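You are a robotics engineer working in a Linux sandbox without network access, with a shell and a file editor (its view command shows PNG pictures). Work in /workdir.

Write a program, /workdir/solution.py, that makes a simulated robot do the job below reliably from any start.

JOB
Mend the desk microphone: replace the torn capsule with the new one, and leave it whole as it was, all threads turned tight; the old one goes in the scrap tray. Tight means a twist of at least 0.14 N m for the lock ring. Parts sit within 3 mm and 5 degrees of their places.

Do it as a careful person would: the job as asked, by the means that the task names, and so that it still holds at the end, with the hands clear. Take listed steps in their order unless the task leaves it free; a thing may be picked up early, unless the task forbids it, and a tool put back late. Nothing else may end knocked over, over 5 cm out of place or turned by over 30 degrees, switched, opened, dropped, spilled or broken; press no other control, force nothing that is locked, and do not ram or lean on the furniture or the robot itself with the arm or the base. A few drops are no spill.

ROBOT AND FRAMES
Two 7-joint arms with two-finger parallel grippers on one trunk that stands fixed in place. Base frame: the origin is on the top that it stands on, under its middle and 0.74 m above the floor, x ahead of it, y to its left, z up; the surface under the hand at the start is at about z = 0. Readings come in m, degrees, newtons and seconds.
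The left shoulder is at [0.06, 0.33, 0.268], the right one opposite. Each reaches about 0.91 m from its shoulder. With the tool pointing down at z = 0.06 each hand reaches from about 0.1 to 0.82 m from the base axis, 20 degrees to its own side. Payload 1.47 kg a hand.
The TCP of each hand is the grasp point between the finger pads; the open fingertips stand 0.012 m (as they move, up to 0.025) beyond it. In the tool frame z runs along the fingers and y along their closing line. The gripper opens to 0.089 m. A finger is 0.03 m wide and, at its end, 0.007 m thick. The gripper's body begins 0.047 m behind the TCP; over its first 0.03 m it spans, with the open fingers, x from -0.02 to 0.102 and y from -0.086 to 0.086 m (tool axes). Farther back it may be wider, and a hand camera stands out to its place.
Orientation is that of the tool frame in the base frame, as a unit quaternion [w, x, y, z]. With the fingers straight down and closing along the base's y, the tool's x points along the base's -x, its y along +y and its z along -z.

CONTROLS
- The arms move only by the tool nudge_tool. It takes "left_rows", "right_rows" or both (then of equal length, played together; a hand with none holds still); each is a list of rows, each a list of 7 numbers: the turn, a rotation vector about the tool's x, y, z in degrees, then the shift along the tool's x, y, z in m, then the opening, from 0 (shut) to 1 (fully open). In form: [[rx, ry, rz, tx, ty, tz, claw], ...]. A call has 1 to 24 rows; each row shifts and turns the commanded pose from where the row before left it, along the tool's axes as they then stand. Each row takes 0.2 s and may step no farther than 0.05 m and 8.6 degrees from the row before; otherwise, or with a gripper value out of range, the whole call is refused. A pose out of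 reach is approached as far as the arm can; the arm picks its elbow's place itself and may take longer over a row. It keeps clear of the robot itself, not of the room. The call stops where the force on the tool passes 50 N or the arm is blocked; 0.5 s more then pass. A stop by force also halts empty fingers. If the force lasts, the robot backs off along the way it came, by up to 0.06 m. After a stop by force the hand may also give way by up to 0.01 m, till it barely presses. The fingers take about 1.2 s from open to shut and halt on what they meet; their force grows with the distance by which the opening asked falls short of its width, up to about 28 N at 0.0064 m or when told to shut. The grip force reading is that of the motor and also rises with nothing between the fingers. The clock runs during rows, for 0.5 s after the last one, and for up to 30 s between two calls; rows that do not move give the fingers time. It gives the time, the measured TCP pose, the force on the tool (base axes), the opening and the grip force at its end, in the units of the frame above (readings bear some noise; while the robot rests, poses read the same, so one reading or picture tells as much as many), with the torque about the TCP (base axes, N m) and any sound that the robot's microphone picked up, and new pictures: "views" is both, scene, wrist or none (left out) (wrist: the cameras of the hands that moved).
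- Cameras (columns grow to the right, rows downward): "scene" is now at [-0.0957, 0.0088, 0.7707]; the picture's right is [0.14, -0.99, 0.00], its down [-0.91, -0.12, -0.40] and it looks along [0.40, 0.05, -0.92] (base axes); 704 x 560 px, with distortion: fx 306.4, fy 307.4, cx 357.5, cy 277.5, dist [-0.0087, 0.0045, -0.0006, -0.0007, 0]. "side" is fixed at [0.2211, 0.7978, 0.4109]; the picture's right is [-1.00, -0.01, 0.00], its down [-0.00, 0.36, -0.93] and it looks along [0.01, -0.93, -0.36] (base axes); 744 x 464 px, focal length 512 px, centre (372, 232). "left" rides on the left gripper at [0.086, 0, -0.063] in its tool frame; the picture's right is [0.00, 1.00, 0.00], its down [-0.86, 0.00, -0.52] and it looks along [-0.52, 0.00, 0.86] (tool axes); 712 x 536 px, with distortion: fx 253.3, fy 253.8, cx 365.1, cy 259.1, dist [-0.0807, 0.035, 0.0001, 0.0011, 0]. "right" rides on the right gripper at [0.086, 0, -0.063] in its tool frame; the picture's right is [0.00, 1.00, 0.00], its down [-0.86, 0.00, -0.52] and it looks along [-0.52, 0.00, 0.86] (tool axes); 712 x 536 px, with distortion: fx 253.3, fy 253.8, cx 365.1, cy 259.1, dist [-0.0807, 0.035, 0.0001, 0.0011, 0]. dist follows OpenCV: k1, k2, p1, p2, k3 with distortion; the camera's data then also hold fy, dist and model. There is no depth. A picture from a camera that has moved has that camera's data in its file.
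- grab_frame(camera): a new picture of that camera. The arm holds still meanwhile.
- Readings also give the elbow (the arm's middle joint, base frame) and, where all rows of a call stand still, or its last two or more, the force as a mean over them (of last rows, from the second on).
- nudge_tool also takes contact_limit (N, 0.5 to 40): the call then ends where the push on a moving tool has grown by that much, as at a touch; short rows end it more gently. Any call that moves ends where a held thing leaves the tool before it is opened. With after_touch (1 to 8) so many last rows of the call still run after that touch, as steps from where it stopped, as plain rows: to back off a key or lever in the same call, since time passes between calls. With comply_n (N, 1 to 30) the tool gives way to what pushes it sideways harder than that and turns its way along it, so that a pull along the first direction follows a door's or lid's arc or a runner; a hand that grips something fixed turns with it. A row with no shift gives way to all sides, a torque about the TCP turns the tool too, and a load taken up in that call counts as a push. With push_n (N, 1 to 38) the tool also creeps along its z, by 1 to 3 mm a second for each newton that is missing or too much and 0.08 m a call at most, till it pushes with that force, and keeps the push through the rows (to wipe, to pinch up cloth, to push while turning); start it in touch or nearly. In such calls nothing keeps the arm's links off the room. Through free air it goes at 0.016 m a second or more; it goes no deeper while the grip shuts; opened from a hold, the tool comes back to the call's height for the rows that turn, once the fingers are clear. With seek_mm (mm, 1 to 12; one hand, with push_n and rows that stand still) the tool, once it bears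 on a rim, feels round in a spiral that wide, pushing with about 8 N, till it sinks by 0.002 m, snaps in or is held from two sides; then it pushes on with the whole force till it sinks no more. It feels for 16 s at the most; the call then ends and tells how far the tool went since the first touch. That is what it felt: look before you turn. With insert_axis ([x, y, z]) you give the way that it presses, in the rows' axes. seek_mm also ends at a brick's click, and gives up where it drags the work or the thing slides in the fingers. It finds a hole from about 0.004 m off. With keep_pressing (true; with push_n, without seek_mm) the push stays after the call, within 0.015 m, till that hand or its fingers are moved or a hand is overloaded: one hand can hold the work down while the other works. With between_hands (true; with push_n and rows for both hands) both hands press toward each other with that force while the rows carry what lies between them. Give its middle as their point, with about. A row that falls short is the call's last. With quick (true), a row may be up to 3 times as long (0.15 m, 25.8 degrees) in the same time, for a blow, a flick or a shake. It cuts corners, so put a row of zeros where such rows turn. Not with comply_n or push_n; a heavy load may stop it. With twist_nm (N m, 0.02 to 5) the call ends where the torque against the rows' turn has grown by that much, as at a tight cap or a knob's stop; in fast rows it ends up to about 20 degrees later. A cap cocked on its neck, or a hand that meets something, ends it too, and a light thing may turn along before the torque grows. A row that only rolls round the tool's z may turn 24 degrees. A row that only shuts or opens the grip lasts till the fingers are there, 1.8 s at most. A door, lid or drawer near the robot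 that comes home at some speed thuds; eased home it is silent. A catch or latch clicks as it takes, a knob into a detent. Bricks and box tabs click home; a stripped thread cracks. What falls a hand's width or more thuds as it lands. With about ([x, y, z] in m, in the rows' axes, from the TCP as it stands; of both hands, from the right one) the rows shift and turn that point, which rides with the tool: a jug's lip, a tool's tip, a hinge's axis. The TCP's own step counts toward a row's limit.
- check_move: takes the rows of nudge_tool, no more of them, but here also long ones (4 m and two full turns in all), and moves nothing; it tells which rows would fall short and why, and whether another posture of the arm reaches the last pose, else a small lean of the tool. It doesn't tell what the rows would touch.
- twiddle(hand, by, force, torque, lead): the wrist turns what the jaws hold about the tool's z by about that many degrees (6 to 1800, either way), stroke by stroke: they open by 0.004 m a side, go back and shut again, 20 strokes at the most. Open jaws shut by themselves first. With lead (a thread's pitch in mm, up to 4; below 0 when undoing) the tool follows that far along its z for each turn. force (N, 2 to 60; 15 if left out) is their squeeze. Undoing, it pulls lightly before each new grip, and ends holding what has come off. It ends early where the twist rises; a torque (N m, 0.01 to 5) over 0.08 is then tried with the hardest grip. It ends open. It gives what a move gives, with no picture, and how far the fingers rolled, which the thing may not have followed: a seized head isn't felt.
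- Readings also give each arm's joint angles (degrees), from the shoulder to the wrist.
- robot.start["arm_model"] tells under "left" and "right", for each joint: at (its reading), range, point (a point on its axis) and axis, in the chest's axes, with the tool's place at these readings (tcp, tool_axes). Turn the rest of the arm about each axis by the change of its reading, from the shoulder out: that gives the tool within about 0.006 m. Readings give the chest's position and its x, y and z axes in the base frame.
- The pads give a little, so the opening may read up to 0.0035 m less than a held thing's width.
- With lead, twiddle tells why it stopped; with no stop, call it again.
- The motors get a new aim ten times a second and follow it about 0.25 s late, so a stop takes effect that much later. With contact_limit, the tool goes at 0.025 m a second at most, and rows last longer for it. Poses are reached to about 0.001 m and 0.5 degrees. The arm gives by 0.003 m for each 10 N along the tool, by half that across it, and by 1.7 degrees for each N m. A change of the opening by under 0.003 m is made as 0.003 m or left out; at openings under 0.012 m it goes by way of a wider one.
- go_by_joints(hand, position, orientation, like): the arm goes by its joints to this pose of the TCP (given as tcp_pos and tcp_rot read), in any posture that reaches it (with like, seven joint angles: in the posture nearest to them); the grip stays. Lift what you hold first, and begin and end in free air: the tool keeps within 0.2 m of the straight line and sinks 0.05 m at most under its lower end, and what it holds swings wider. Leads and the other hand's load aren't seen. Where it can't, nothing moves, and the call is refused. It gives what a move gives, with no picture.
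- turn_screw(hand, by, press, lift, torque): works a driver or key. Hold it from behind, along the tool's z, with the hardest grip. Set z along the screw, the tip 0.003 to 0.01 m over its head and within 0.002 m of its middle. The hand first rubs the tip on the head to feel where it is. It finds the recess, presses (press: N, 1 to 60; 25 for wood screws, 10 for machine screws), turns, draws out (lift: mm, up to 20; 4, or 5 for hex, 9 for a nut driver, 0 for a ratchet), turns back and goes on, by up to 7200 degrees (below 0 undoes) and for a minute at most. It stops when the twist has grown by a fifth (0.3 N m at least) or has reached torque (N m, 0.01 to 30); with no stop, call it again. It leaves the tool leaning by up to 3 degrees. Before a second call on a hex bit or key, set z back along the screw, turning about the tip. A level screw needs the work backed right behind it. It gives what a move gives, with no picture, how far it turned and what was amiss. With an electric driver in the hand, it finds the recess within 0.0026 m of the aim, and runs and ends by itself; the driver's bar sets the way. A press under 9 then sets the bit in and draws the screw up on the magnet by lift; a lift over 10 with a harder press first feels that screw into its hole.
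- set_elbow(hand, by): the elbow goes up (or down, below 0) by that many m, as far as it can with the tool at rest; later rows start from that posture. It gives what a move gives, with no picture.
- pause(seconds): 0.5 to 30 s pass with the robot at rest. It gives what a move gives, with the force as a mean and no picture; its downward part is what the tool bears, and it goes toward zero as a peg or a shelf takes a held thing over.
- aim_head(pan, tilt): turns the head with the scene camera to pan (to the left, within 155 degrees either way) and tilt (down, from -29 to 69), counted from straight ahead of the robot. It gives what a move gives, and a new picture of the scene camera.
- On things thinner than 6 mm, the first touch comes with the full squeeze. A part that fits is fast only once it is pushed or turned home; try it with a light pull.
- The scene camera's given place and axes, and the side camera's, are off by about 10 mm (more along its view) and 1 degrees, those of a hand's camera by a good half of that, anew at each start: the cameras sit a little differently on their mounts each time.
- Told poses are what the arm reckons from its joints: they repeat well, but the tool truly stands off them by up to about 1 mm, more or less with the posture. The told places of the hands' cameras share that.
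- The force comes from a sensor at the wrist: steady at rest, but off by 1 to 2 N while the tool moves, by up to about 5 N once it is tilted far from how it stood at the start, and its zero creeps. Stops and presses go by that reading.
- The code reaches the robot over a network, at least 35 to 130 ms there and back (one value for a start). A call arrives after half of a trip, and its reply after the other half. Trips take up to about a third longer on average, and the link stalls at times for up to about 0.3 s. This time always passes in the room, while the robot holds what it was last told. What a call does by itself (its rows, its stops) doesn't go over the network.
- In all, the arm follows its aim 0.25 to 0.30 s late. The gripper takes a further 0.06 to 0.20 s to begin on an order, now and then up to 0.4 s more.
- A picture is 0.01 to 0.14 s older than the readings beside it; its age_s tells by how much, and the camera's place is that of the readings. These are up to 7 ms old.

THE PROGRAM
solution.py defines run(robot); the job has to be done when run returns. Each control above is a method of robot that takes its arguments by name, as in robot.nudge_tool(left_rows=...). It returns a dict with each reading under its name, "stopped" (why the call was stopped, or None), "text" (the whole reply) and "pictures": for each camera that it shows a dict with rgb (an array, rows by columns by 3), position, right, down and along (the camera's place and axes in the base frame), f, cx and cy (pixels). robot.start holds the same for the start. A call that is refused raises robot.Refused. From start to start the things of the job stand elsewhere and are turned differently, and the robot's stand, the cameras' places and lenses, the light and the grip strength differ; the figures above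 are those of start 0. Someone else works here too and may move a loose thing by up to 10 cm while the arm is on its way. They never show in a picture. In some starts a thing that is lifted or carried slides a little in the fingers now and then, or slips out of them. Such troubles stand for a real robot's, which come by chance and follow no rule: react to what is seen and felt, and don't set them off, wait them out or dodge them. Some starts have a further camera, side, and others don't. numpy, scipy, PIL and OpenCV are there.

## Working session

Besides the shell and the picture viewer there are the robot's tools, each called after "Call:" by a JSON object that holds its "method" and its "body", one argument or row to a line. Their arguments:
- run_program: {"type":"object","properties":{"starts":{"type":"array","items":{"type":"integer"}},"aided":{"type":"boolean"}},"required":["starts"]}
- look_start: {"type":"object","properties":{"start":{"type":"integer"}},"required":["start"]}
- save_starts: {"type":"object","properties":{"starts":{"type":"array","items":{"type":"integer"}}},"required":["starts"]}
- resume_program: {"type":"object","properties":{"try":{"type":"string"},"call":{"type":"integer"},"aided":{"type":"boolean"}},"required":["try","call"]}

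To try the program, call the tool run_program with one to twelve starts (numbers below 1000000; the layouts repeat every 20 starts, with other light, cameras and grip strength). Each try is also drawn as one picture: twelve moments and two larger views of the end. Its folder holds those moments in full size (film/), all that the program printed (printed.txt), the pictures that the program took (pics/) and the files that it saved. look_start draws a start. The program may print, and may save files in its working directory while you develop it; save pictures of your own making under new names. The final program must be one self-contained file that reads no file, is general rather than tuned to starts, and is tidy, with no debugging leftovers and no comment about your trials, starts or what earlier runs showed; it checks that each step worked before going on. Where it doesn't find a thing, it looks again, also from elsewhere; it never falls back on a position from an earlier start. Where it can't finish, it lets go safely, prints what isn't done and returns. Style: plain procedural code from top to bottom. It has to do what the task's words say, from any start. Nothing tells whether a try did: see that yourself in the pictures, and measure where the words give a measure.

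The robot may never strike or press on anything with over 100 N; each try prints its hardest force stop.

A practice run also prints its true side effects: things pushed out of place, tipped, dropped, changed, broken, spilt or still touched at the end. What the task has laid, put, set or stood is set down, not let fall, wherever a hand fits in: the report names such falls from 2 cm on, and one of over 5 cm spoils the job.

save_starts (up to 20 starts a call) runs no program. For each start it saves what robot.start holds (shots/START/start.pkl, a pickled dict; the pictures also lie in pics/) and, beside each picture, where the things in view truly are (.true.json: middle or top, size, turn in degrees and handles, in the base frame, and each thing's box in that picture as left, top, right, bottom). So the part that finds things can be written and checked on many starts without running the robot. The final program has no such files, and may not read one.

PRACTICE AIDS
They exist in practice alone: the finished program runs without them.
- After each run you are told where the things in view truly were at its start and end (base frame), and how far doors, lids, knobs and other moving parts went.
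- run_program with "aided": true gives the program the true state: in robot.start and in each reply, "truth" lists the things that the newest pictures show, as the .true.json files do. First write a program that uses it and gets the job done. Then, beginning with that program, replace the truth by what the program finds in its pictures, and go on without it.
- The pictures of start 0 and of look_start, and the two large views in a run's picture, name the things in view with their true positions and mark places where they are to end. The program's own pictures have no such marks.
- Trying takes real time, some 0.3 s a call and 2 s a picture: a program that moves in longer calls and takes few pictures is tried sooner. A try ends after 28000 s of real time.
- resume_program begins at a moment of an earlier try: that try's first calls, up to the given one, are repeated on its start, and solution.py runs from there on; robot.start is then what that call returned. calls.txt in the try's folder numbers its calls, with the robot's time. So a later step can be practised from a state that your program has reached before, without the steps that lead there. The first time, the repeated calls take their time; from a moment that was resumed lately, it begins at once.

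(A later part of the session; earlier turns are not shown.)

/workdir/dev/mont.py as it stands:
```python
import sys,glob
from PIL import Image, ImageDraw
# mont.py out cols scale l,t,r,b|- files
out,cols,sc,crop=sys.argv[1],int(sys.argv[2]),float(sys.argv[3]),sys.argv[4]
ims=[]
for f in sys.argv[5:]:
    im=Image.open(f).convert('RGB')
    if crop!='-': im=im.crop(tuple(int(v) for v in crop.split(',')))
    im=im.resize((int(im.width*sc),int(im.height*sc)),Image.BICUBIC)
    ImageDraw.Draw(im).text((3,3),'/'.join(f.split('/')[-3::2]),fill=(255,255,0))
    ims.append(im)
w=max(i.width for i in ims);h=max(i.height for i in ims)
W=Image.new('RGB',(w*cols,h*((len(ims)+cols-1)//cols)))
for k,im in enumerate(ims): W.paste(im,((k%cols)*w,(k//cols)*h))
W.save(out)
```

Call:
{"method": "resume_program", "body": {
  "try": "019_start0",
  "call": 459,
  "aided": true
}}

```text
start 0: the program ran to its end; ended at 674 s after 40 calls; force stops 0; side effects: cm ring is still touched; picture: runs/020_start0/film.png
truly, at the start (base frame, m): microphone body middle [0.206, 0.066, 0.053], turned -37.0 degrees; mesh grille middle [0.206, 0.066, 0.119], turned -37.0 degrees; new capsule middle [0.264, -0.273, 0.007], turned -11.0 degrees; lock ring middle [0.206, 0.066, 0.085], turned -37.0 degrees; scrap tray top [0.225, 0.28, 0.003], turned -90.0 degrees; microphone leaflet middle [0.447, 0.067, 0.133], turned -82.0 degrees; scrap tray middle [0.225, 0.28, 0.013], turned -90.0 degrees
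truly, at the end (base frame, m): microphone body middle [0.205, 0.063, 0.053], turned -31.0 degrees; pop screen middle [0.206, 0.064, 0.117], turned -30.0 degrees; mesh grille middle [0.206, 0.064, 0.119], turned -29.0 degrees; lock ring middle [0.205, 0.063, 0.085], turned -180.0 degrees; torn capsule middle [0.224, 0.28, 0.023], turned -37.0 degrees; scrap tray top [0.225, 0.28, 0.003], turned -90.0 degrees; microphone leaflet middle [0.447, 0.067, 0.133], turned -82.0 degrees; scrap tray middle [0.225, 0.28, 0.013], turned -90.0 degrees; silica gel box middle [0.295, 0.62, 0.03], turned -99.0 degrees
rip r p=[0.2057 0.0635 0.1084] e=[ 0.4 -0.6  1.8] a=0.3 F=[0.1, 0.6, 0.1] T=[0.02, -0.01, -0.02] op=0.0568 gf=27.9   
[655.2] roll180 r p=[0.2054 0.0636 0.1078] e=[ 0.1 -0.5  1.7] a=0.4 F=[0.7, 1.8, -2.9] T=[0.07, -0.05, -0.03] op=0.0568 gf=27.1   
    TEXT: right joints allow a turn about the tool's z of: [60.0, -280.0]
     lock ring [0.205, 0.063, 0.086] size [0.057, 0.057, 0.016] yaw 3.0 tilt 0 [0.078, 0.094]
[657.3] grip r p=[0.2053 0.0635 0.1085] e=[ 0.  -0.6  2.4] a=0.4 F=[-0.2, 0.0, 0.0] T=[0.02, -0.01, 0.0] op=0.0708 gf=0.0   
[659.7] roll-180 r p=[0.2054 0.0638 0.1084] e=[ 0.1 -0.3  2.3] a=0.1 F=[0.0, -0.1, 0.1] T=[0.02, 0.0, -0.01] op=0.0708 gf=0.1   
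[661.4] grip r p=[0.2053 0.0638 0.1085] e=[ 0.  -0.3  2.4] a=0.0 F=[0.1, -0.1, 0.5] T=[0.0, 0.03, 0.0] op=0.0568 gf=27.5   
[665.9] roll180 r p=[0.2056 0.0634 0.1081] e=[0. 0. 0.] a=0.0 F=[-0.5, -0.7, -0.1] T=[0.05, 0.01, -0.18] op=0.0568 gf=26.5  stopped in row 15 (right hand): the torque grew by the amount asked; the commanded pose is 
    TEXT: right joints allow a turn about the tool's z of: [70.0, -270.0] | stopped in row 15 (right hand): the torque grew by the amount asked; the commanded pose is now the measured one
     lock ring [0.205, 0.063, 0.085] size [0.057, 0.057, 0.016] yaw -167.0 tilt 0 [0.077, 0.093]
[667.6] weigh r p=[0.2057 0.0634 0.1081] e=[0.1 0.  0. ] a=0.1 F=[-0.1, -0.1, -0.1] T=[0.05, 0.0, -0.18] op=0.0568 gf=26.7   
[668.4] roll2 r p=[0.2057 0.0634 0.1081] e=[0.1 0.  0. ] a=0.9 F=[0.2, -0.7, 0.2] T=[0.04, -0.02, 0.18] op=0.0568 gf=26.9   
[669.2] roll2 r p=[0.2056 0.0634 0.1081] e=[0. 0. 0.] a=0.9 F=[0.3, -0.5, 0.2] T=[0.02, 0.01, 0.19] op=0.0568 gf=27.0   
[670.1] roll2 r p=[0.2056 0.0634 0.1081] e=[0. 0. 0.] a=1.0 F=[0.1, -0.7, 0.3] T=[0.05, -0.01, 0.21] op=0.0568 gf=26.8   
[670.9] roll2 r p=[0.2056 0.0634 0.1081] e=[0. 0. 0.] a=1.0 F=[0.1, -0.7, 0.2] T=[0.06, 0.0, 0.22] op=0.0568 gf=27.0   
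[671.7] roll2 r p=[0.2056 0.0634 0.1081] e=[0. 0. 0.] a=0.9 F=[0.1, -0.6, 0.1] T=[0.04, -0.02, 0.24] op=0.0568 gf=27.1   
[672.5] roll2 r p=[0.2056 0.0634 0.1081] e=[0. 0. 0.] a=0.8 F=[0.2, -0.6, 0.5] T=[0.03, -0.01, 0.23] op=0.0568 gf=26.5   
[673.3] roll2 r p=[0.2056 0.0634 0.1081] e=[0. 0. 0.] a=1.2 F=[0.3, -0.4, 0.3] T=[0.03, 0.01, 0.27] op=0.0568 gf=26.9   
[674.1] roll2 r p=[0.2051 0.0636 0.108 ] e=[-0.5  0.2 -0.1] a=2.0 F=[-0.4, 0.2, 0.0] T=[0.09, -0.08, 0.64] op=0.0568 gf=27.1   
     lock ring [0.205, 0.063, 0.085] size [0.057, 0.057, 0.016] yaw -180.0 tilt 0 [0.077, 0.093]
```

```bash
cd /workdir; cut -c1-220 runs/020_start0/printed.txt | grep -v "body\|grip r"
```

```text
[608.4] roll-180 r p=[0.2056 0.0636 0.1089] e=[ 0.3 -0.5 -0.2] a=0.9 F=[0.2, 1.5, -2.8] T=[0.02, 0.03, -0.41] op=0.0568 gf=27.8   
     lock ring [0.205, 0.063, 0.088] size [0.057, 0.057, 0.016] yaw -177.0 tilt 0 [0.08, 0.096]
[609.3] move r p=[0.2057 0.0637 0.109 ] e=[ 0.4 -0.4  0.4] a=0.5 F=[0.0, -0.5, 0.0] T=[0.02, -0.01, -0.36] op=0.0568 gf=28.0   
[612.9] roll180 r p=[0.2055 0.0639 0.1085] e=[ 0.2 -0.2  0.4] a=0.4 F=[-1.5, -1.8, 0.5] T=[0.36, -0.32, -0.03] op=0.0568 gf=28.1   
    TEXT: right joints allow a turn about the tool's z of: [60.0, -280.0]
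     lock ring [0.205, 0.063, 0.088] size [0.057, 0.057, 0.016] yaw 4.0 tilt 0 [0.079, 0.096]
[616.6] roll-180 r p=[0.2061 0.0637 0.1091] e=[ 0.8 -0.4  1. ] a=0.0 F=[-0.2, 0.0, 0.1] T=[0.01, -0.04, -0.01] op=0.0708 gf=0.0   
[622.2] roll180 r p=[0.2054 0.0639 0.1086] e=[ 0.1 -0.2  1. ] a=0.5 F=[-1.1, -0.9, 0.2] T=[0.16, -0.16, 0.01] op=0.0568 gf=27.2   
    TEXT: right joints allow a turn about the tool's z of: [60.0, -280.0]
     lock ring [0.205, 0.063, 0.087] size [0.057, 0.057, 0.016] yaw -177.0 tilt 0 [0.079, 0.095]
[625.9] roll-180 r p=[0.206  0.0638 0.1085] e=[ 0.7 -0.3  0.9] a=0.2 F=[-0.2, -0.2, 0.0] T=[0.05, -0.01, -0.02] op=0.0708 gf=0.0   
[632.0] roll180 r p=[0.2053 0.0637 0.1079] e=[ 0.  -0.4  0.8] a=0.6 F=[0.2, 0.7, -2.7] T=[0.17, -0.11, -0.02] op=0.0568 gf=27.3   
    TEXT: right joints allow a turn about the tool's z of: [60.0, -280.0]
     lock ring [0.205, 0.063, 0.087] size [0.057, 0.057, 0.016] yaw 3.0 tilt 0 [0.079, 0.095]
[636.5] roll-180 r p=[0.2052 0.0638 0.1087] e=[-0.1 -0.3  1.6] a=0.2 F=[-0.1, 0.0, 0.0] T=[0.0, 0.0, -0.02] op=0.0708 gf=0.1   
[643.6] roll180 r p=[0.2058 0.0635 0.1083] e=[ 0.5 -0.6  1.7] a=0.3 F=[0.7, 1.6, -2.6] T=[0.04, -0.01, -0.04] op=0.0568 gf=27.5   
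    TEXT: right joints allow a turn about the tool's z of: [60.0, -280.0]
     lock ring [0.205, 0.063, 0.086] size [0.057, 0.057, 0.016] yaw -177.0 tilt 0 [0.078, 0.094]
[648.1] roll-180 r p=[0.2059 0.0639 0.1085] e=[ 0.6 -0.2  1.9] a=0.4 F=[0.0, 0.0, -0.3] T=[0.0, 0.01, -0.01] op=0.0708 gf=0.0   
[655.2] roll180 r p=[0.2054 0.0636 0.1078] e=[ 0.1 -0.5  1.7] a=0.4 F=[0.7, 1.8, -2.9] T=[0.07, -0.05, -0.03] op=0.0568 gf=27.1   
    TEXT: right joints allow a turn about the tool's z of: [60.0, -280.0]
     lock ring [0.205, 0.063, 0.086] size [0.057, 0.057, 0.016] yaw 3.0 tilt 0 [0.078, 0.094]
[659.7] roll-180 r p=[0.2054 0.0638 0.1084] e=[ 0.1 -0.3  2.3] a=0.1 F=[0.0, -0.1, 0.1] T=[0.02, 0.0, -0.01] op=0.0708 gf=0.1   
[665.9] roll180 r p=[0.2056 0.0634 0.1081] e=[0. 0. 0.] a=0.0 F=[-0.5, -0.7, -0.1] T=[0.05, 0.01, -0.18] op=0.0568 gf=26.5  stopped in row 15 (right hand): the torque grew by the amount asked; the commanded pose is 
    TEXT: right joints allow a turn about the tool's z of: [70.0, -270.0] | stopped in row 15 (right hand): the torque grew by the amount asked; the commanded pose is now the measured one
     lock ring [0.205, 0.063, 0.085] size [0.057, 0.057, 0.016] yaw -167.0 tilt 0 [0.077, 0.093]
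[667.6] weigh r p=[0.2057 0.0634 0.1081] e=[0.1 0.  0. ] a=0.1 F=[-0.1, -0.1, -0.1] T=[0.05, 0.0, -0.18] op=0.0568 gf=26.7   
[668.4] roll2 r p=[0.2057 0.0634 0.1081] e=[0.1 0.  0. ] a=0.9 F=[0.2, -0.7, 0.2] T=[0.04, -0.02, 0.18] op=0.0568 gf=26.9   
[669.2] roll2 r p=[0.2056 0.0634 0.1081] e=[0. 0. 0.] a=0.9 F=[0.3, -0.5, 0.2] T=[0.02, 0.01, 0.19] op=0.0568 gf=27.0   
[670.1] roll2 r p=[0.2056 0.0634 0.1081] e=[0. 0. 0.] a=1.0 F=[0.1, -0.7, 0.3] T=[0.05, -0.01, 0.21] op=0.0568 gf=26.8   
[670.9] roll2 r p=[0.2056 0.0634 0.1081] e=[0. 0. 0.] a=1.0 F=[0.1, -0.7, 0.2] T=[0.06, 0.0, 0.22] op=0.0568 gf=27.0   
[671.7] roll2 r p=[0.2056 0.0634 0.1081] e=[0. 0. 0.] a=0.9 F=[0.1, -0.6, 0.1] T=[0.04, -0.02, 0.24] op=0.0568 gf=27.1   
[672.5] roll2 r p=[0.2056 0.0634 0.1081] e=[0. 0. 0.] a=0.8 F=[0.2, -0.6, 0.5] T=[0.03, -0.01, 0.23] op=0.0568 gf=26.5   
[673.3] roll2 r p=[0.2056 0.0634 0.1081] e=[0. 0. 0.] a=1.2 F=[0.3, -0.4, 0.3] T=[0.03, 0.01, 0.27] op=0.0568 gf=26.9   
[674.1] roll2 r p=[0.2051 0.0636 0.108 ] e=[-0.5  0.2 -0.1] a=2.0 F=[-0.4, 0.2, 0.0] T=[0.09, -0.08, 0.64] op=0.0568 gf=27.1   
     lock ring [0.205, 0.063, 0.085] size [0.057, 0.057, 0.016] yaw -180.0 tilt 0 [0.077, 0.093]
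```

```bash
cd /workdir; grep -l "roll-\|twiddle" runs/*/printed.txt; for r in 003 004 005 006; do echo == $r; grep -v "body\|grille" runs/${r}_start0/printed.txt | cut -c1-170 | head -50; done | head -120
```

```text
runs/005_start0/printed.txt
runs/009_start0/printed.txt
runs/017_start0/printed.txt
runs/019_start0/printed.txt
runs/020_start0/printed.txt
== 003
[2.0] move err=[-0.3  0.1  0.1] ang=0.40 left p=[0.2997 0.4501 0.3501] F=[-0.2, -0.2, 0.1] T=[0.04, -0.05, 0.0] op=0.0889 gf=0.1 q=[49.6, -64.5, -37.0, 127.9, -34.6, 107.
[5.0] move err=[-0.6 -0.2  0.2] ang=0.30 right p=[ 0.2694 -0.1002  0.3002] F=[0.1, 0.0, -0.1] T=[0.0, 0.01, -0.02] op=0.0889 gf=0.0 q=[39.3, -33.3, 6.5, 135.0, 3.4, 78.3,
[7.6] move err=[0.9 0.1 0.6] ang=0.27 right p=[0.2069 0.0661 0.2006] F=[-0.2, 0.0, 0.0] T=[-0.01, -0.03, -0.02] op=0.0889 gf=0.0 q=[44.5, -7.9, 24.3, 129.5, 4.1, 57.7, -2
[12.4] move err=[ 0.3  0.6 35.9] ang=0.48 right p=[0.2063 0.0666 0.1059] F=[-0.4, -0.3, 1.0] T=[0.0, -0.01, 0.01] op=0.0708 gf=0.1 q=[44.3, 2.1, 25.5, 137.0, -1.6, 41.0, 
    TEXT: right joints allow a turn about the tool's z of: [190.0, -150.0] | stopped in row 6 (right hand): the force on the tool changed by as much as was asked; the com
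    KEYS: {'stopped': "stopped in row 6 (right hand): the force on the tool changed by as much as was asked; the commanded pose now lies on the row's line, as far along a
     new capsule [0.264, -0.273, 0.007] size [0.028, 0.014, 0.038] yaw -11.0 tilt 92 [-0.001, 0.014] {}
     lock ring [0.206, 0.066, 0.085] size [0.057, 0.057, 0.016] yaw -37.0 tilt 0 [0.077, 0.093] {}
[14.2] move err=[-0.9  0.2 -1. ] ang=0.36 right p=[0.2051 0.0662 0.1079] F=[-0.2, 0.0, 0.0] T=[0.0, -0.03, 0.0] op=0.0708 gf=0.0 q=[44.3, 1.8, 25.5, 136.8, -0.8, 41.7, -1
    TEXT: fingers rolled: -180.0 | strokes: 3
    KEYS: {'stopped': None, 'fingers rolled': -180.0, 'strokes': 3}
[36.8]  right p=[0.2061 0.066  0.1088] F=[-0.2, -0.1, 0.0] T=[0.01, -0.03, -0.01] op=0.0704 gf=0.1 q=[41.8, 1.8, 27.8, 136.6, -0.6, 42.0, -19.5] stop=None
     new capsule [0.264, -0.273, 0.007] size [0.028, 0.014, 0.038] yaw -11.0 tilt 92 [-0.001, 0.014] {}
     lock ring [0.206, 0.066, 0.086] size [0.057, 0.057, 0.016] yaw 143.0 tilt 0 [0.078, 0.094] {}
== 004
[16.8] move err=[ 0.1 -0.3 -0.3] ang=0.19 right p=[0.2061 0.0657 0.1067] F=[0.0, 0.0, 0.1] T=[-0.02, -0.01, -0.02] op=0.0708 gf=0.1 q=[45.2, 1.9, 24.6, 136.9, -1.4, 41.4,
[18.5] grip right p=[0.2061 0.0662 0.1074] F=[0.0, 0.1, 0.2] T=[-0.02, 0.0, -0.02] op=0.0568 gf=26.7 q=[45.2, 1.9, 24.6, 136.8, -1.4, 41.5, 60.7] stop=None
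[19.3] roll right p=[0.2061 0.0662 0.1074] F=[-0.3, 0.0, 0.2] T=[0.03, 0.0, -0.26] op=0.0568 gf=26.9 q=[45.2, 1.9, 24.7, 136.8, -1.4, 41.5, 59.7] stop=None
[20.1] roll right p=[0.2061 0.0662 0.1074] F=[-0.2, 0.2, 0.0] T=[-0.02, 0.0, -0.23] op=0.0568 gf=27.6 q=[45.1, 1.9, 24.7, 136.8, -1.4, 41.5, 58.6] stop=None
[21.0] roll right p=[0.2061 0.0662 0.1074] F=[-0.2, 0.1, 0.0] T=[0.02, 0.01, -0.24] op=0.0568 gf=27.2 q=[45.1, 1.9, 24.8, 136.8, -1.4, 41.5, 56.7] stop=None
[21.8] roll right p=[0.2061 0.0662 0.1074] F=[-0.2, 0.2, -0.1] T=[-0.01, 0.0, -0.24] op=0.0568 gf=27.5 q=[45.0, 1.9, 24.8, 136.8, -1.4, 41.5, 55.2] stop=None
[22.6] roll right p=[0.2061 0.0662 0.1074] F=[-0.4, 0.2, -0.1] T=[0.0, -0.04, -0.22] op=0.0568 gf=27.2 q=[45.0, 1.9, 24.8, 136.8, -1.4, 41.5, 53.8] stop=None
[23.4] roll right p=[0.2061 0.0662 0.1074] F=[-0.3, 0.2, 0.0] T=[-0.01, -0.02, -0.22] op=0.0568 gf=27.5 q=[44.9, 1.9, 24.9, 136.8, -1.4, 41.5, 52.2] stop=None
     new capsule [0.264, -0.273, 0.007] size [0.028, 0.014, 0.038] yaw -11.0 tilt 92 [-0.001, 0.014] {}
     lock ring [0.206, 0.066, 0.085] size [0.057, 0.057, 0.016] yaw -28.0 tilt 0 [0.077, 0.093] {}
[24.9] roll right p=[0.2058 0.0664 0.1076] F=[-0.1, 2.3, 0.1] T=[0.03, 0.0, -0.04] op=0.0568 gf=27.4 q=[43.3, 1.7, 26.6, 137.0, -1.3, 41.2, -8.2] stop=None
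[26.3] roll right p=[0.2056 0.0663 0.1078] F=[-0.4, 0.6, 0.3] T=[0.01, -0.03, -0.02] op=0.0568 gf=27.3 q=[41.7, 1.7, 28.1, 137.0, -1.1, 41.2, -68.7] stop=None
     new capsule [0.264, -0.273, 0.007] size [0.028, 0.014, 0.038] yaw -11.0 tilt 92 [-0.001, 0.014] {}
     lock ring [0.206, 0.066, 0.085] size [0.057, 0.057, 0.016] yaw 92.0 tilt 0 [0.077, 0.093] {}
[27.6] grip right p=[0.2068 0.0662 0.1086] F=[0.1, -0.1, 0.0] T=[0.01, 0.02, -0.01] op=0.0713 gf=0.0 q=[41.7, 1.7, 28.0, 136.9, -1.1, 41.4, -68.8] stop=None
[29.8] move err=[-0.9 -0.6 -0.3] ang=0.35 right p=[0.2051 0.0654 0.1067] F=[-0.1, 0.0, -0.3] T=[-0.02, 0.0, -0.01] op=0.0713 gf=0.1 q=[43.5, 1.8, 26.4, 137.0, -1.5, 41.4,
[32.0] grip right p=[0.205  0.0662 0.1071] F=[-0.1, -0.1, 0.1] T=[0.01, -0.03, 0.0] op=0.0563 gf=27.4 q=[43.5, 1.8, 26.4, 136.9, -1.5, 41.4, 61.4] stop=None
[32.8] pull right p=[0.205  0.0662 0.1071] F=[0.4, 1.0, -2.6] T=[0.03, -0.04, 0.0] op=0.0563 gf=27.2 q=[43.5, 1.8, 26.5, 136.9, -1.5, 41.4, 61.4] stop=None
[33.6] back right p=[0.205  0.0662 0.1071] F=[-0.2, -0.3, -0.1] T=[-0.02, -0.02, -0.01] op=0.0563 gf=26.9 q=[43.5, 1.8, 26.5, 136.9, -1.5, 41.4, 61.4] stop=None
[35.0] roll right p=[0.2055 0.0653 0.1073] F=[0.5, -0.6, -0.1] T=[0.02, 0.02, -0.03] op=0.0563 gf=27.1 q=[41.9, 1.7, 28.0, 137.0, -1.5, 41.4, 1.3] stop=None
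[36.4] roll right p=[0.2063 0.0656 0.1073] F=[2.4, 0.2, -0.4] T=[0.02, 0.01, -0.03] op=0.0563 gf=27.0 q=[40.4, 1.9, 29.5, 136.9, -2.1, 41.6, -58.4] stop=None
     new capsule [0.264, -0.273, 0.007] size [0.028, 0.014, 0.038] yaw -11.0 tilt 92 [-0.001, 0.014] {}
     lock ring [0.206, 0.066, 0.086] size [0.057, 0.057, 0.016] yaw -148.0 tilt 0 [0.078, 0.094] {}
[37.7] grip right p=[0.2051 0.0656 0.1074] F=[-0.2, -0.1, 0.0] T=[0.01, -0.04, -0.01] op=0.0708 gf=0.0 q=[40.4, 1.9, 29.6, 136.9, -2.0, 41.6, -58.2] stop=None
[39.5] move err=[ 0.6  0.5 -0.3] ang=0.21 right p=[0.2066 0.0665 0.1077] F=[-0.1, -0.1, 0.0] T=[0.01, -0.01, -0.01] op=0.0708 gf=0.0 q=[42.2, 1.9, 27.5, 136.7, -1.1, 41.5
[41.5] grip right p=[0.2064 0.0663 0.1079] F=[-0.1, -0.1, 0.3] T=[0.01, -0.02, 0.0] op=0.0568 gf=27.0 q=[42.2, 1.9, 27.5, 136.7, -1.1, 41.7, 60.6] stop=None
[42.3] pull right p=[0.2064 0.0663 0.1079] F=[0.9, 2.3, -4.9] T=[0.03, -0.03, -0.01] op=0.0568 gf=27.0 q=[42.2, 1.9, 27.5, 136.7, -1.1, 41.7, 60.6] stop=None
[43.1] back right p=[0.2064 0.0663 0.1079] F=[-0.3, -0.3, 0.0] T=[-0.03, -0.01, -0.01] op=0.0568 gf=27.0 q=[42.2, 1.9, 27.5, 136.7, -1.1, 41.7, 60.7] stop=None
[44.5] roll right p=[0.2061 0.0666 0.1082] F=[-0.8, 0.1, 0.1] T=[0.02, -0.01, 0.02] op=0.0568 gf=27.0 q=[40.6, 2.0, 29.2, 136.5, -1.5, 41.8, 1.0] stop=None
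[45.9] roll right p=[0.2054 0.0666 0.1085] F=[-2.7, 0.7, -0.3] T=[0.01, -0.04, -0.04] op=0.0568 gf=26.9 q=[39.2, 1.9, 30.8, 136.7, -1.6, 41.7, -59.1] stop=None
     new capsule [0.264, -0.273, 0.007] size [0.028, 0.014, 0.038] yaw -11.0 tilt 92 [-0.001, 0.014] {}
     lock ring [0.206, 0.066, 0.086] size [0.057, 0.057, 0.016] yaw -28.0 tilt 0 [0.078, 0.094] {}
[47.2] grip right p=[0.2064 0.0668 0.1092] F=[-0.1, 0.0, 0.0] T=[0.01, -0.01, -0.01] op=0.0713 gf=0.0 q=[39.1, 1.8, 30.7, 136.6, -1.5, 41.8, -59.2] stop=None
[49.2] move err=[-0.2 -0.1 -0.1] ang=0.29 right p=[0.2058 0.0659 0.1079] F=[0.0, -0.1, -0.3] T=[0.02, 0.0, -0.01] op=0.0713 gf=0.1 q=[41.1, 1.8, 28.7, 136.9, -1.1, 41.5, 
[51.1] grip right p=[0.2056 0.066  0.1079] F=[-0.5, 2.9, -0.2] T=[-0.07, -0.07, -0.02] op=0.0563 gf=26.7 q=[41.1, 1.7, 28.7, 136.9, -1.1, 41.4, 60.9] stop=None
[52.0] pull right p=[0.2056 0.066  0.108 ] F=[0.3, 4.9, -2.8] T=[-0.06, -0.05, 0.0] op=0.0563 gf=27.2 q=[41.1, 1.8, 28.7, 136.9, -1.2, 41.5, 61.0] stop=None
[52.8] back right p=[0.2056 0.066  0.108 ] F=[-0.2, 3.7, -0.2] T=[-0.15, -0.08, 0.01] op=0.0563 gf=27.9 q=[41.1, 1.8, 28.7, 136.8, -1.3, 41.6, 61.1] stop=None
[54.2] roll right p=[0.2057 0.0658 0.1082] F=[0.0, 0.3, 0.0] T=[0.0, -0.24, -0.02] op=0.0563 gf=28.0 q=[39.7, 1.6, 30.1, 137.0, -1.3, 41.3, 1.0] stop=None
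[55.6] roll right p=[0.2059 0.0659 0.1083] F=[-0.1, 0.2, 0.3] T=[-0.03, 0.0, -0.03] op=0.0563 gf=27.8 q=[38.2, 1.6, 31.5, 137.0, -1.2, 41.3, -59.2] stop=None
     new capsule [0.264, -0.273, 0.007] size [0.028, 0.014, 0.038] yaw -11.0 tilt 92 [-0.001, 0.014] {}
     lock ring [0.206, 0.066, 0.086] size [0.057, 0.057, 0.016] yaw 93.0 tilt 0 [0.078, 0.094] {}
[56.9] grip right p=[0.2059 0.0659 0.1083] F=[-0.1, -0.2, 0.1] T=[0.02, -0.01, -0.01] op=0.0708 gf=0.1 q=[38.2, 1.7, 31.5, 137.0, -1.2, 41.3, -59.2] stop=None
[58.7] move err=[ 0.  -0.6 -0.1] ang=0.42 right p=[0.206  0.0654 0.1079] F=[-0.1, -0.2, 0.1] T=[0.02, 0.0, 0.01] op=0.0708 gf=0.0 q=[40.2, 1.9, 29.4, 136.7, -0.9, 41.8, 6
[60.6] grip right p=[0.2059 0.0661 0.1083] F=[-0.3, 3.1, 0.1] T=[-0.07, -0.02, -0.01] op=0.0563 gf=27.3 q=[40.2, 1.9, 29.5, 136.7, -0.9, 41.8, 60.5] stop=None
[61.5] pull right p=[0.2059 0.066  0.1083] F=[0.2, 4.0, -2.5] T=[-0.02, -0.05, -0.01] op=0.0563 gf=26.8 q=[40.2, 1.9, 29.5, 136.7, -0.9, 41.8, 60.5] stop=None
[62.3] back right p=[0.2059 0.0661 0.1083] F=[-0.4, 3.2, -0.1] T=[-0.08, -0.05, -0.01] op=0.0563 gf=26.7 q=[40.2, 1.9, 29.5, 136.7, -0.9, 41.8, 60.5] stop=None
[63.7] roll right p=[0.2058 0.0661 0.1084] F=[-0.6, 2.8, -0.4] T=[0.05, -0.02, -0.02] op=0.0563 gf=27.0 q=[38.9, 1.9, 31.0, 136.7, -1.5, 41.8, 1.2] stop=None
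[65.1] roll right p=[0.2058 0.0659 0.1086] F=[-0.6, 2.7, -0.1] T=[0.12, -0.17, -0.02] op=0.0563 gf=27.2 q=[37.3, 1.7, 32.4, 137.0, -1.1, 41.4, -59.6] stop=None
     new capsule [0.264, -0.273, 0.007] size [0.028, 0.014, 0.038] yaw -11.0 tilt 92 [-0.001, 0.014] {}
     lock ring [0.206, 0.066, 0.087] size [0.057, 0.057, 0.016] yaw -147.0 tilt 0 [0.079, 0.095] {}
== 005
[97.4] roll-180 r p=[0.2059 0.0655 0.1108] e=[-0.  -0.7  1.4] a=0.5 F=[0.3, -0.1, -0.3] T=[0.0, 0.04, 0.0] op=0.0563 gf=27.1   
[98.2] pull r p=[0.2055 0.0658 0.1116] e=[-0.4 -0.4  0.7] a=0.4 F=[0.2, -0.1, -0.1] T=[0.02, 0.01, -0.01] op=0.0563 gf=27.2   
     lock ring [0.205, 0.065, 0.09] size [0.057, 0.057, 0.016] yaw -27.0 tilt 0 [0.082, 0.098]
[99.2] move r p=[0.2055 0.0656 0.1166] e=[-0.4 -0.6  0.7] a=0.4 F=[0.0, -0.4, -0.4] T=[0.05, -0.01, -0.01] op=0.0563 gf=27.3   
     lock ring [0.205, 0.065, 0.095] size [0.057, 0.057, 0.016] yaw -27.0 tilt 0 [0.087, 0.103]
[103.2] move r p=[0.2053 0.0656 0.197 ] e=[-0.6 -0.6  1.1] a=0.4 F=[-0.1, -0.2, -0.3] T=[0.02, -0.03, -0.01] op=0.0563 gf=27.2   
     lock ring [0.205, 0.066, 0.175] size [0.057, 0.057, 0.016] yaw -27.0 tilt 0 [0.167, 0.184]
[105.0] weigh r p=[0.2052 0.0656 0.1968] e=[-0.7 -0.6  0.9] a=0.4 F=[0.1, -0.1, -0.2] T=[0.02, 0.01, -0.02] op=0.0563 gf=27.4   
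== 006
[109.6] move r p=[ 0.2799 -0.1005  0.2008] e=[-0.1 -0.5  0.8] a=0.2 F=[0.0, 0.0, -0.1] T=[0.0, 0.02, -0.01] op=0.0563 gf=27.1   
[111.0] move r p=[ 0.2809 -0.1003  0.0406] e=[ 0.9 -0.3  0.6] a=0.2 F=[0.1, -0.1, -0.2] T=[0.0, 0.03, -0.01] op=0.0563 gf=27.2   
[112.8] move r p=[ 0.2799 -0.1004  0.029 ] e=[0. 0. 0.] a=0.0 F=[-0.1, 0.0, -0.3] T=[-0.02, -0.01, -0.02] op=0.0563 gf=26.5  stopped in row 6 (right hand): the force on t
[114.2] grip r p=[ 0.2801 -0.1004  0.0291] e=[0.2 0.  0.1] a=0.0 F=[0.0, 0.1, 0.0] T=[-0.02, 0.01, -0.02] op=0.0796 gf=0.0   
[115.3] move r p=[ 0.2798 -0.0998  0.0692] e=[-0.1  0.6  0.2] a=0.3 F=[-0.3, 0.2, 0.3] T=[-0.03, -0.05, 0.01] op=0.0796 gf=0.0   
     new capsule [0.264, -0.273, 0.007] size [0.028, 0.014, 0.038] yaw -11.0 tilt 92 [-0.001, 0.014]
     lock ring [0.28, -0.101, 0.008] size [0.057, 0.057, 0.016] yaw 172.0 tilt 0 [0.0, 0.016]
[116.8] move r p=[ 0.2806 -0.1     0.1994] e=[0.7 0.4 0.4] a=0.1 F=[-0.3, -0.1, 0.2] T=[0.01, -0.02, -0.01] op=0.0796 gf=0.0   
[119.2] move r p=[0.2071 0.0663 0.2003] e=[1.6 0.3 0.3] a=0.1 F=[-0.2, -0.1, 0.2] T=[0.01, -0.02, -0.02] op=0.0796 gf=0.0   
     new capsule [0.264, -0.273, 0.007] size [0.028, 0.014, 0.038] yaw -11.0 tilt 92 [-0.001, 0.014]
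     lock ring [0.28, -0.101, 0.008] size [0.057, 0.057, 0.016] yaw 172.0 tilt 0 [0.0, 0.016]
[121.1] move r p=[0.2065 0.0668 0.1303] e=[1.  0.8 0.3] a=0.1 F=[-0.1, 0.1, 0.0] T=[-0.03, -0.01, 0.0] op=0.0796 gf=0.1   
[123.0] grip r p=[0.2065 0.0668 0.1303] e=[1.  0.8 0.3] a=0.1 F=[-0.1, 0.1, 0.2] T=[-0.04, -0.01, 0.0] op=0.0436 gf=15.9   
[124.3] grip r p=[0.2065 0.0668 0.1304] e=[1.  0.8 0.4] a=0.1 F=[0.0, 0.0, 0.4] T=[-0.02, 0.0, -0.01] op=0.0436 gf=26.9   
[125.2] move r p=[0.2063 0.0667 0.1323] e=[0.8 0.7 0.3] a=0.1 F=[-0.1, 0.0, -0.2] T=[0.0, -0.02, -0.02] op=0.0436 gf=27.1   
[126.0] move r p=[0.2065 0.0668 0.1343] e=[1.  0.8 0.3] a=0.1 F=[-0.1, -0.2, -0.4] T=[0.03, 0.0, -0.03] op=0.0436 gf=27.1   
[126.8] move r p=[0.2062 0.0669 0.1361] e=[0.7 0.9 0.1] a=0.1 F=[-0.1, 0.2, -0.4] T=[-0.03, -0.01, -0.01] op=0.0436 gf=27.3   
[127.6] move r p=[0.2065 0.0665 0.1382] e=[1.  0.5 0.2] a=0.0 F=[0.0, 0.0, -0.7] T=[-0.01, 0.01, -0.01] op=0.0436 gf=26.8   
[128.4] move r p=[0.2063 0.0666 0.1402] e=[0.8 0.6 0.2] a=0.1 F=[-0.1, 0.0, -0.4] T=[-0.02, 0.0, -0.02] op=0.0436 gf=27.7   
     new capsule [0.264, -0.273, 0.007] size [0.028, 0.014, 0.038] yaw -11.0 tilt 92 [-0.001, 0.014]
     lock ring [0.28, -0.101, 0.008] size [0.057, 0.057, 0.016] yaw 172.0 tilt 0 [0.0, 0.016]
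[130.7] move r p=[0.2065 0.0663 0.2102] e=[1.  0.3 0.2] a=0.1 F=[-0.3, 0.1, -0.6] T=[-0.02, -0.05, -0.03] op=0.0436 gf=27.2   
     pop screen [0.206, 0.066, 0.117] size [0.037, 0.037, 0.05] yaw -37.0 tilt 0 [0.092, 0.142]
     new capsule [0.264, -0.273, 0.007] size [0.028, 0.014, 0.038] yaw -11.0 tilt 92 [-0.001, 0.014]
     lock ring [0.28, -0.101, 0.008] size [0.057, 0.057, 0.016] yaw 172.0 tilt 0 [0.0, 0.016]
     pop screen [0.206, 0.066, 0.117] size [0.037, 0.037, 0.05] yaw -37.0 tilt 0 [0.092, 0.142]
     new capsule [0.264, -0.273, 0.007] size [0.028, 0.014, 0.038] yaw -11.0 tilt 92 [-0.001, 0.014]
     lock ring [0.28, -0.101, 0.008] size [0.057, 0.057, 0.016] yaw 172.0 tilt 0 [0.0, 0.016]
[132.5] weigh r p=[0.2064 0.0663 0.21  ] e=[ 0.9  0.3 -0. ] a=0.1 F=[0.0, -0.1, -0.3] T=[0.01, 0.0, -0.03] op=0.0436 gf=27.2   
[134.1] move r p=[ 0.1906 -0.1094  0.2097] e=[ 0.6  0.6 -0.3] a=0.1 F=[-0.2, 0.1, -0.4] T=[-0.03, -0.01, -0.02] op=0.0436 gf=26.9   
[135.5] move r p=[ 0.1913 -0.1094  0.0553] e=[1.3 0.6 0.3] a=0.1 F=[0.1, 0.3, -0.4] T=[-0.04, 0.0, -0.01] op=0.0436 gf=27.0   
[137.2] move r p=[ 0.1902 -0.1091  0.0443] e=[0. 0. 0.] a=0.0 F=[-0.3, -0.1, 0.6] T=[0.0, -0.01, -0.01] op=0.0436 gf=26.7  stopped in row 6 (right hand): the force on the
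[138.7] grip r p=[ 0.1902 -0.1091  0.0443] e=[0. 0. 0.] a=0.0 F=[0.2, 0.0, 0.2] T=[-0.01, 0.04, 0.0] op=0.0715 gf=0.0   
[139.7] move r p=[ 0.1905 -0.1095  0.094 ] e=[ 0.3 -0.4 -0.3] a=0.3 F=[-0.1, 0.2, 0.1] T=[-0.03, -0.02, -0.02] op=0.0715 gf=0.1   
     pop screen [0.206, 0.066, 0.117] size [0.037, 0.037, 0.05] yaw -37.0 tilt 0 [0.092, 0.142]
     new capsule [0.264, -0.273, 0.007] size [0.028, 0.014, 0.038] yaw -11.0 tilt 92 [-0.001, 0.014]
     lock ring [0.28, -0.101, 0.008] size [0.057, 0.057, 0.016] yaw 172.0 tilt 0 [0.0, 0.016]
[141.0] move r p=[ 0.1912 -0.1092  0.1952] e=[ 1.  -0.1  0.9] a=0.3 F=[0.3, -0.1, 0.4] T=[0.02, 0.03, -0.01] op=0.0715 gf=0.0   
[142.6] move r p=[0.2065 0.066  0.2001] e=[ 1.  -0.   0.1] a=0.2 F=[0.0, -0.3, 0.0] T=[0.04, 0.0, -0.01] op=0.0715 gf=0.1   
     pop screen [0.206, 0.066, 0.117] size [0.037, 0.037, 0.05] yaw -37.0 tilt 0 [0.092, 0.142]
     new capsule [0.264, -0.273, 0.007] size [0.028, 0.014, 0.038] yaw -11.0 tilt 92 [-0.001, 0.014]
     lock ring [0.28, -0.101, 0.008] size [0.057, 0.057, 0.016] yaw 172.0 tilt 0 [0.0, 0.016]
[143.7] move r p=[0.2066 0.0659 0.1305] e=[ 1.1 -0.1  0.5] a=0.2 F=[-0.1, 0.2, 0.0] T=[-0.05, -0.01, 0.0] op=0.0715 gf=0.2   
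     pop screen [0.206, 0.066, 0.117] size [0.037, 0.037, 0.05] yaw -37.0 tilt 0 [0.092, 0.142]
```

```bash
cd /workdir; grep -v "body\|grille\|capsule" runs/004_start0/printed.txt | cut -c1-130 | tail -32
```

```text
[63.7] roll right p=[0.2058 0.0661 0.1084] F=[-0.6, 2.8, -0.4] T=[0.05, -0.02, -0.02] op=0.0563 gf=27.0 q=[38.9, 1.9, 31.0, 136.7,
[65.1] roll right p=[0.2058 0.0659 0.1086] F=[-0.6, 2.7, -0.1] T=[0.12, -0.17, -0.02] op=0.0563 gf=27.2 q=[37.3, 1.7, 32.4, 137.0,
     lock ring [0.206, 0.066, 0.087] size [0.057, 0.057, 0.016] yaw -147.0 tilt 0 [0.079, 0.095] {}
[66.4] grip right p=[0.2057 0.0652 0.1084] F=[-0.2, -0.1, 0.0] T=[0.0, -0.02, -0.02] op=0.0708 gf=0.1 q=[37.4, 1.8, 32.4, 136.7, -
[68.5] move err=[-0.1  0.5 -0.1] ang=0.33 right p=[0.2059 0.0665 0.1089] F=[-0.2, 0.0, -0.1] T=[0.01, -0.02, -0.01] op=0.0708 gf=0
[70.4] grip right p=[0.206  0.0662 0.1091] F=[-0.3, -0.3, 0.2] T=[0.03, -0.03, 0.0] op=0.0568 gf=27.2 q=[39.5, 1.8, 30.2, 136.5, -
[71.2] pull right p=[0.206  0.0662 0.1091] F=[0.8, 2.4, -5.1] T=[0.03, -0.06, -0.01] op=0.0568 gf=27.0 q=[39.5, 1.8, 30.2, 136.5, 
[72.1] back right p=[0.206  0.0662 0.1091] F=[-0.2, -0.5, -0.3] T=[0.01, -0.01, -0.02] op=0.0568 gf=26.9 q=[39.5, 1.8, 30.2, 136.5
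[73.5] roll right p=[0.2058 0.0663 0.1093] F=[-0.3, -0.1, -0.1] T=[-0.02, -0.03, 0.02] op=0.0568 gf=27.0 q=[38.2, 1.7, 31.6, 136.8
[75.7] roll right p=[0.2057 0.0663 0.1094] F=[-2.4, 0.9, -2.1] T=[0.05, -0.05, 0.02] op=0.0568 gf=27.0 q=[36.9, 1.7, 33.0, 136.7, 
     lock ring [0.206, 0.066, 0.087] size [0.057, 0.057, 0.016] yaw -27.0 tilt 0 [0.079, 0.095] {}
[77.7] grip right p=[0.2067 0.0665 0.1098] F=[-0.1, -0.2, 0.2] T=[0.02, 0.0, -0.02] op=0.0713 gf=0.1 q=[36.7, 1.7, 32.9, 136.6, -0
[79.5] move err=[-0.3 -0.1  0.6] ang=0.16 right p=[0.2057 0.0659 0.1096] F=[-0.3, -0.2, -0.1] T=[0.04, -0.03, -0.01] op=0.0713 gf=
[81.5] grip right p=[0.2058 0.066  0.1097] F=[-0.5, -0.2, 0.3] T=[0.03, -0.06, -0.01] op=0.0563 gf=27.3 q=[38.7, 1.6, 31.0, 136.8,
[82.3] pull right p=[0.2057 0.066  0.1097] F=[0.1, 0.9, -2.7] T=[0.04, -0.04, -0.01] op=0.0563 gf=26.8 q=[38.7, 1.6, 31.0, 136.8, 
[83.1] back right p=[0.2057 0.066  0.1097] F=[-0.4, -0.5, 0.0] T=[0.03, -0.02, -0.02] op=0.0563 gf=27.1 q=[38.7, 1.6, 31.0, 136.8,
[84.5] roll right p=[0.2057 0.0661 0.1099] F=[0.1, -0.5, 0.1] T=[0.04, -0.01, -0.01] op=0.0563 gf=26.5 q=[37.5, 1.7, 32.3, 136.6, 
[85.9] roll right p=[0.2057 0.0661 0.11  ] F=[0.1, -0.1, 0.3] T=[0.01, -0.03, 0.0] op=0.0563 gf=27.2 q=[36.2, 1.6, 33.6, 136.6, -1
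     lock ring [0.206, 0.066, 0.087] size [0.057, 0.057, 0.016] yaw 94.0 tilt 0 [0.079, 0.095] {}
[87.2] grip right p=[0.2057 0.0661 0.1101] F=[0.0, -0.2, 0.1] T=[0.03, 0.0, 0.0] op=0.0708 gf=0.0 q=[36.3, 1.6, 33.6, 136.6, -1.5,
[89.2] move err=[-0.2 -0.2 -0.4] ang=0.55 right p=[0.2058 0.0658 0.1086] F=[-0.3, -0.2, 0.0] T=[0.02, -0.03, -0.02] op=0.0708 gf=0
[91.2] grip right p=[0.2058 0.0659 0.1087] F=[-0.1, -0.2, 0.4] T=[0.01, -0.01, -0.01] op=0.0568 gf=27.0 q=[38.2, 1.7, 31.5, 136.8,
[92.0] pull right p=[0.2058 0.0658 0.1088] F=[0.6, 2.2, -5.1] T=[0.03, -0.07, 0.0] op=0.0563 gf=26.9 q=[38.2, 1.7, 31.5, 136.8, -1
[92.8] back right p=[0.2058 0.0658 0.1087] F=[-0.3, -0.6, 0.1] T=[0.0, -0.01, 0.0] op=0.0568 gf=26.9 q=[38.2, 1.7, 31.5, 136.8, -1
[94.2] roll right p=[0.2057 0.066  0.1089] F=[-0.5, -0.1, 0.2] T=[0.0, -0.01, 0.02] op=0.0563 gf=27.5 q=[36.9, 1.9, 32.8, 136.6, -
[96.4] roll right p=[0.2055 0.066  0.1091] F=[-0.1, 0.6, 0.1] T=[0.01, -0.02, 0.02] op=0.0563 gf=27.0 q=[35.7, 1.9, 34.2, 136.6, -
     lock ring [0.206, 0.066, 0.088] size [0.057, 0.057, 0.016] yaw -147.0 tilt 0 [0.08, 0.096] {}
[98.5] grip right p=[0.206  0.0656 0.1098] F=[0.1, 0.0, 0.0] T=[0.0, 0.02, 0.0] op=0.0708 gf=0.0 q=[35.6, 1.7, 34.2, 136.7, -1.5, 
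[100.3] move err=[-0.6  0.3 -0.6] ang=0.27 right p=[0.2054 0.0663 0.1094] F=[-0.2, 0.0, 0.0] T=[0.0, -0.02, 0.01] op=0.0708 gf=0.0
[102.2] grip right p=[0.2055 0.066  0.1095] F=[0.0, 0.0, 0.2] T=[-0.01, -0.01, 0.0] op=0.0568 gf=27.2 q=[37.9, 1.6, 32.0, 136.7, -
[103.0] pull right p=[0.2055 0.066  0.1095] F=[0.8, 2.3, -5.0] T=[0.04, -0.05, 0.0] op=0.0568 gf=27.2 q=[37.9, 1.6, 32.0, 136.8, -
[103.8] back right p=[0.2055 0.066  0.1095] F=[-0.4, -0.6, 0.0] T=[-0.01, -0.03, 0.0] op=0.0568 gf=27.3 q=[37.9, 1.6, 32.0, 136.7,
```

```bash
cd /workdir; python3 - <<'E'
import pickle,json,numpy as np
s=pickle.load(open('shots/0/start.pkl','rb'))
print(s.keys())
for h in ('left','right'):
    m=s['arm_model'][h]
    print(h,{k:(v if k!='joints' else None) for k,v in m.items()})
    for j in m['joints']: print('  ',j)
print({k:v for k,v in s['arm_model'].items() if k not in('left','right')})
for i in range(20):
    s=pickle.load(open(f'shots/{i}/start.pkl','rb'))
    print(i,s['left_tcp_pos'],s['right_tcp_pos'],s['head pan, tilt'],s['chest position'],np.round(s['left_joint angles']).astype(int),np.round(s['right_joint angles']).astype(int),list(s['pictures']), s['pictures']['scene']['rgb'].shape, round(s['pictures']['scene']['f']), s['pictures']['left']['rgb'].shape, round(s['pictures']['left']['f']))
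E
```

```text
dict_keys(['stopped', 'text', 'clock', 'left_tcp_pos', 'left_tcp_rot', 'left_contact_force', 'left_wrist_torque', 'left_opening', 'left_grip_force', 'left_joint angles', 'left_elbow', 'right_tcp_pos', 'right_tcp_rot', 'right_contact_force', 'right_wrist_torque', 'right_opening', 'right_grip_force', 'right_joint angles', 'right_elbow', 'chest position', 'chest axes', 'head pan, tilt', 'pictures', 'arm_model'])
left {'at': [75.57, -40.69, -44.41, 127.31, -27.17, 84.8, -138.28], 'range': [[-175.0, 175.0], [-116.0, 118.0], [-175.0, 175.0], [-3.0, 181.0], [-175.0, 175.0], [-95.0, 178.0], [-175.0, 175.0]], 'point': [[0.06, 0.33, 0.0], [0.06, 0.33, 0.0], [0.0124, 0.515, 0.2222], [0.0551, 0.4966, 0.2466], [0.3383, 0.2926, 0.2847], [0.3383, 0.2926, 0.2847], [0.3952, 0.242, 0.1878]], 'axis': [[0.0, 0.0, -1.0], [0.9685, 0.2492, 0.0], [0.1625, -0.6315, -0.7582], [0.5596, 0.6919, -0.4563], [-0.7449, 0.6612, 0.0892], [0.6638, 0.7479, -0.0017], [0.0001, 0.0021, 1.0]], 'slides': [False, False, False, False, False, False, False], 'tcp': [0.3952, 0.2417, 0.038], 'tool_axes': [[-1.0, -0.0023, 0.0001], [-0.0023, 1.0, -0.0021], [-0.0001, -0.0021, -1.0]]}Traceback (most recent call last):
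  File "<stdin>", line 7, in <module>
KeyError: 'joints'
```

```bash
cd /workdir; ls shots/8/pics; python3 dev/mont.py my/m1.png 2 1.0 - shots/0/pics/*side.png shots/8/pics/*scene.png shots/14/pics/*scene.png shots/12/pics/*scene.png
```

```text
000_left.json
000_left.png
000_left.true.json
000_right.json
000_right.png
000_right.true.json
000_scene.json
000_scene.png
000_scene.true.json
000_side.json
000_side.png
000_side.true.json
```

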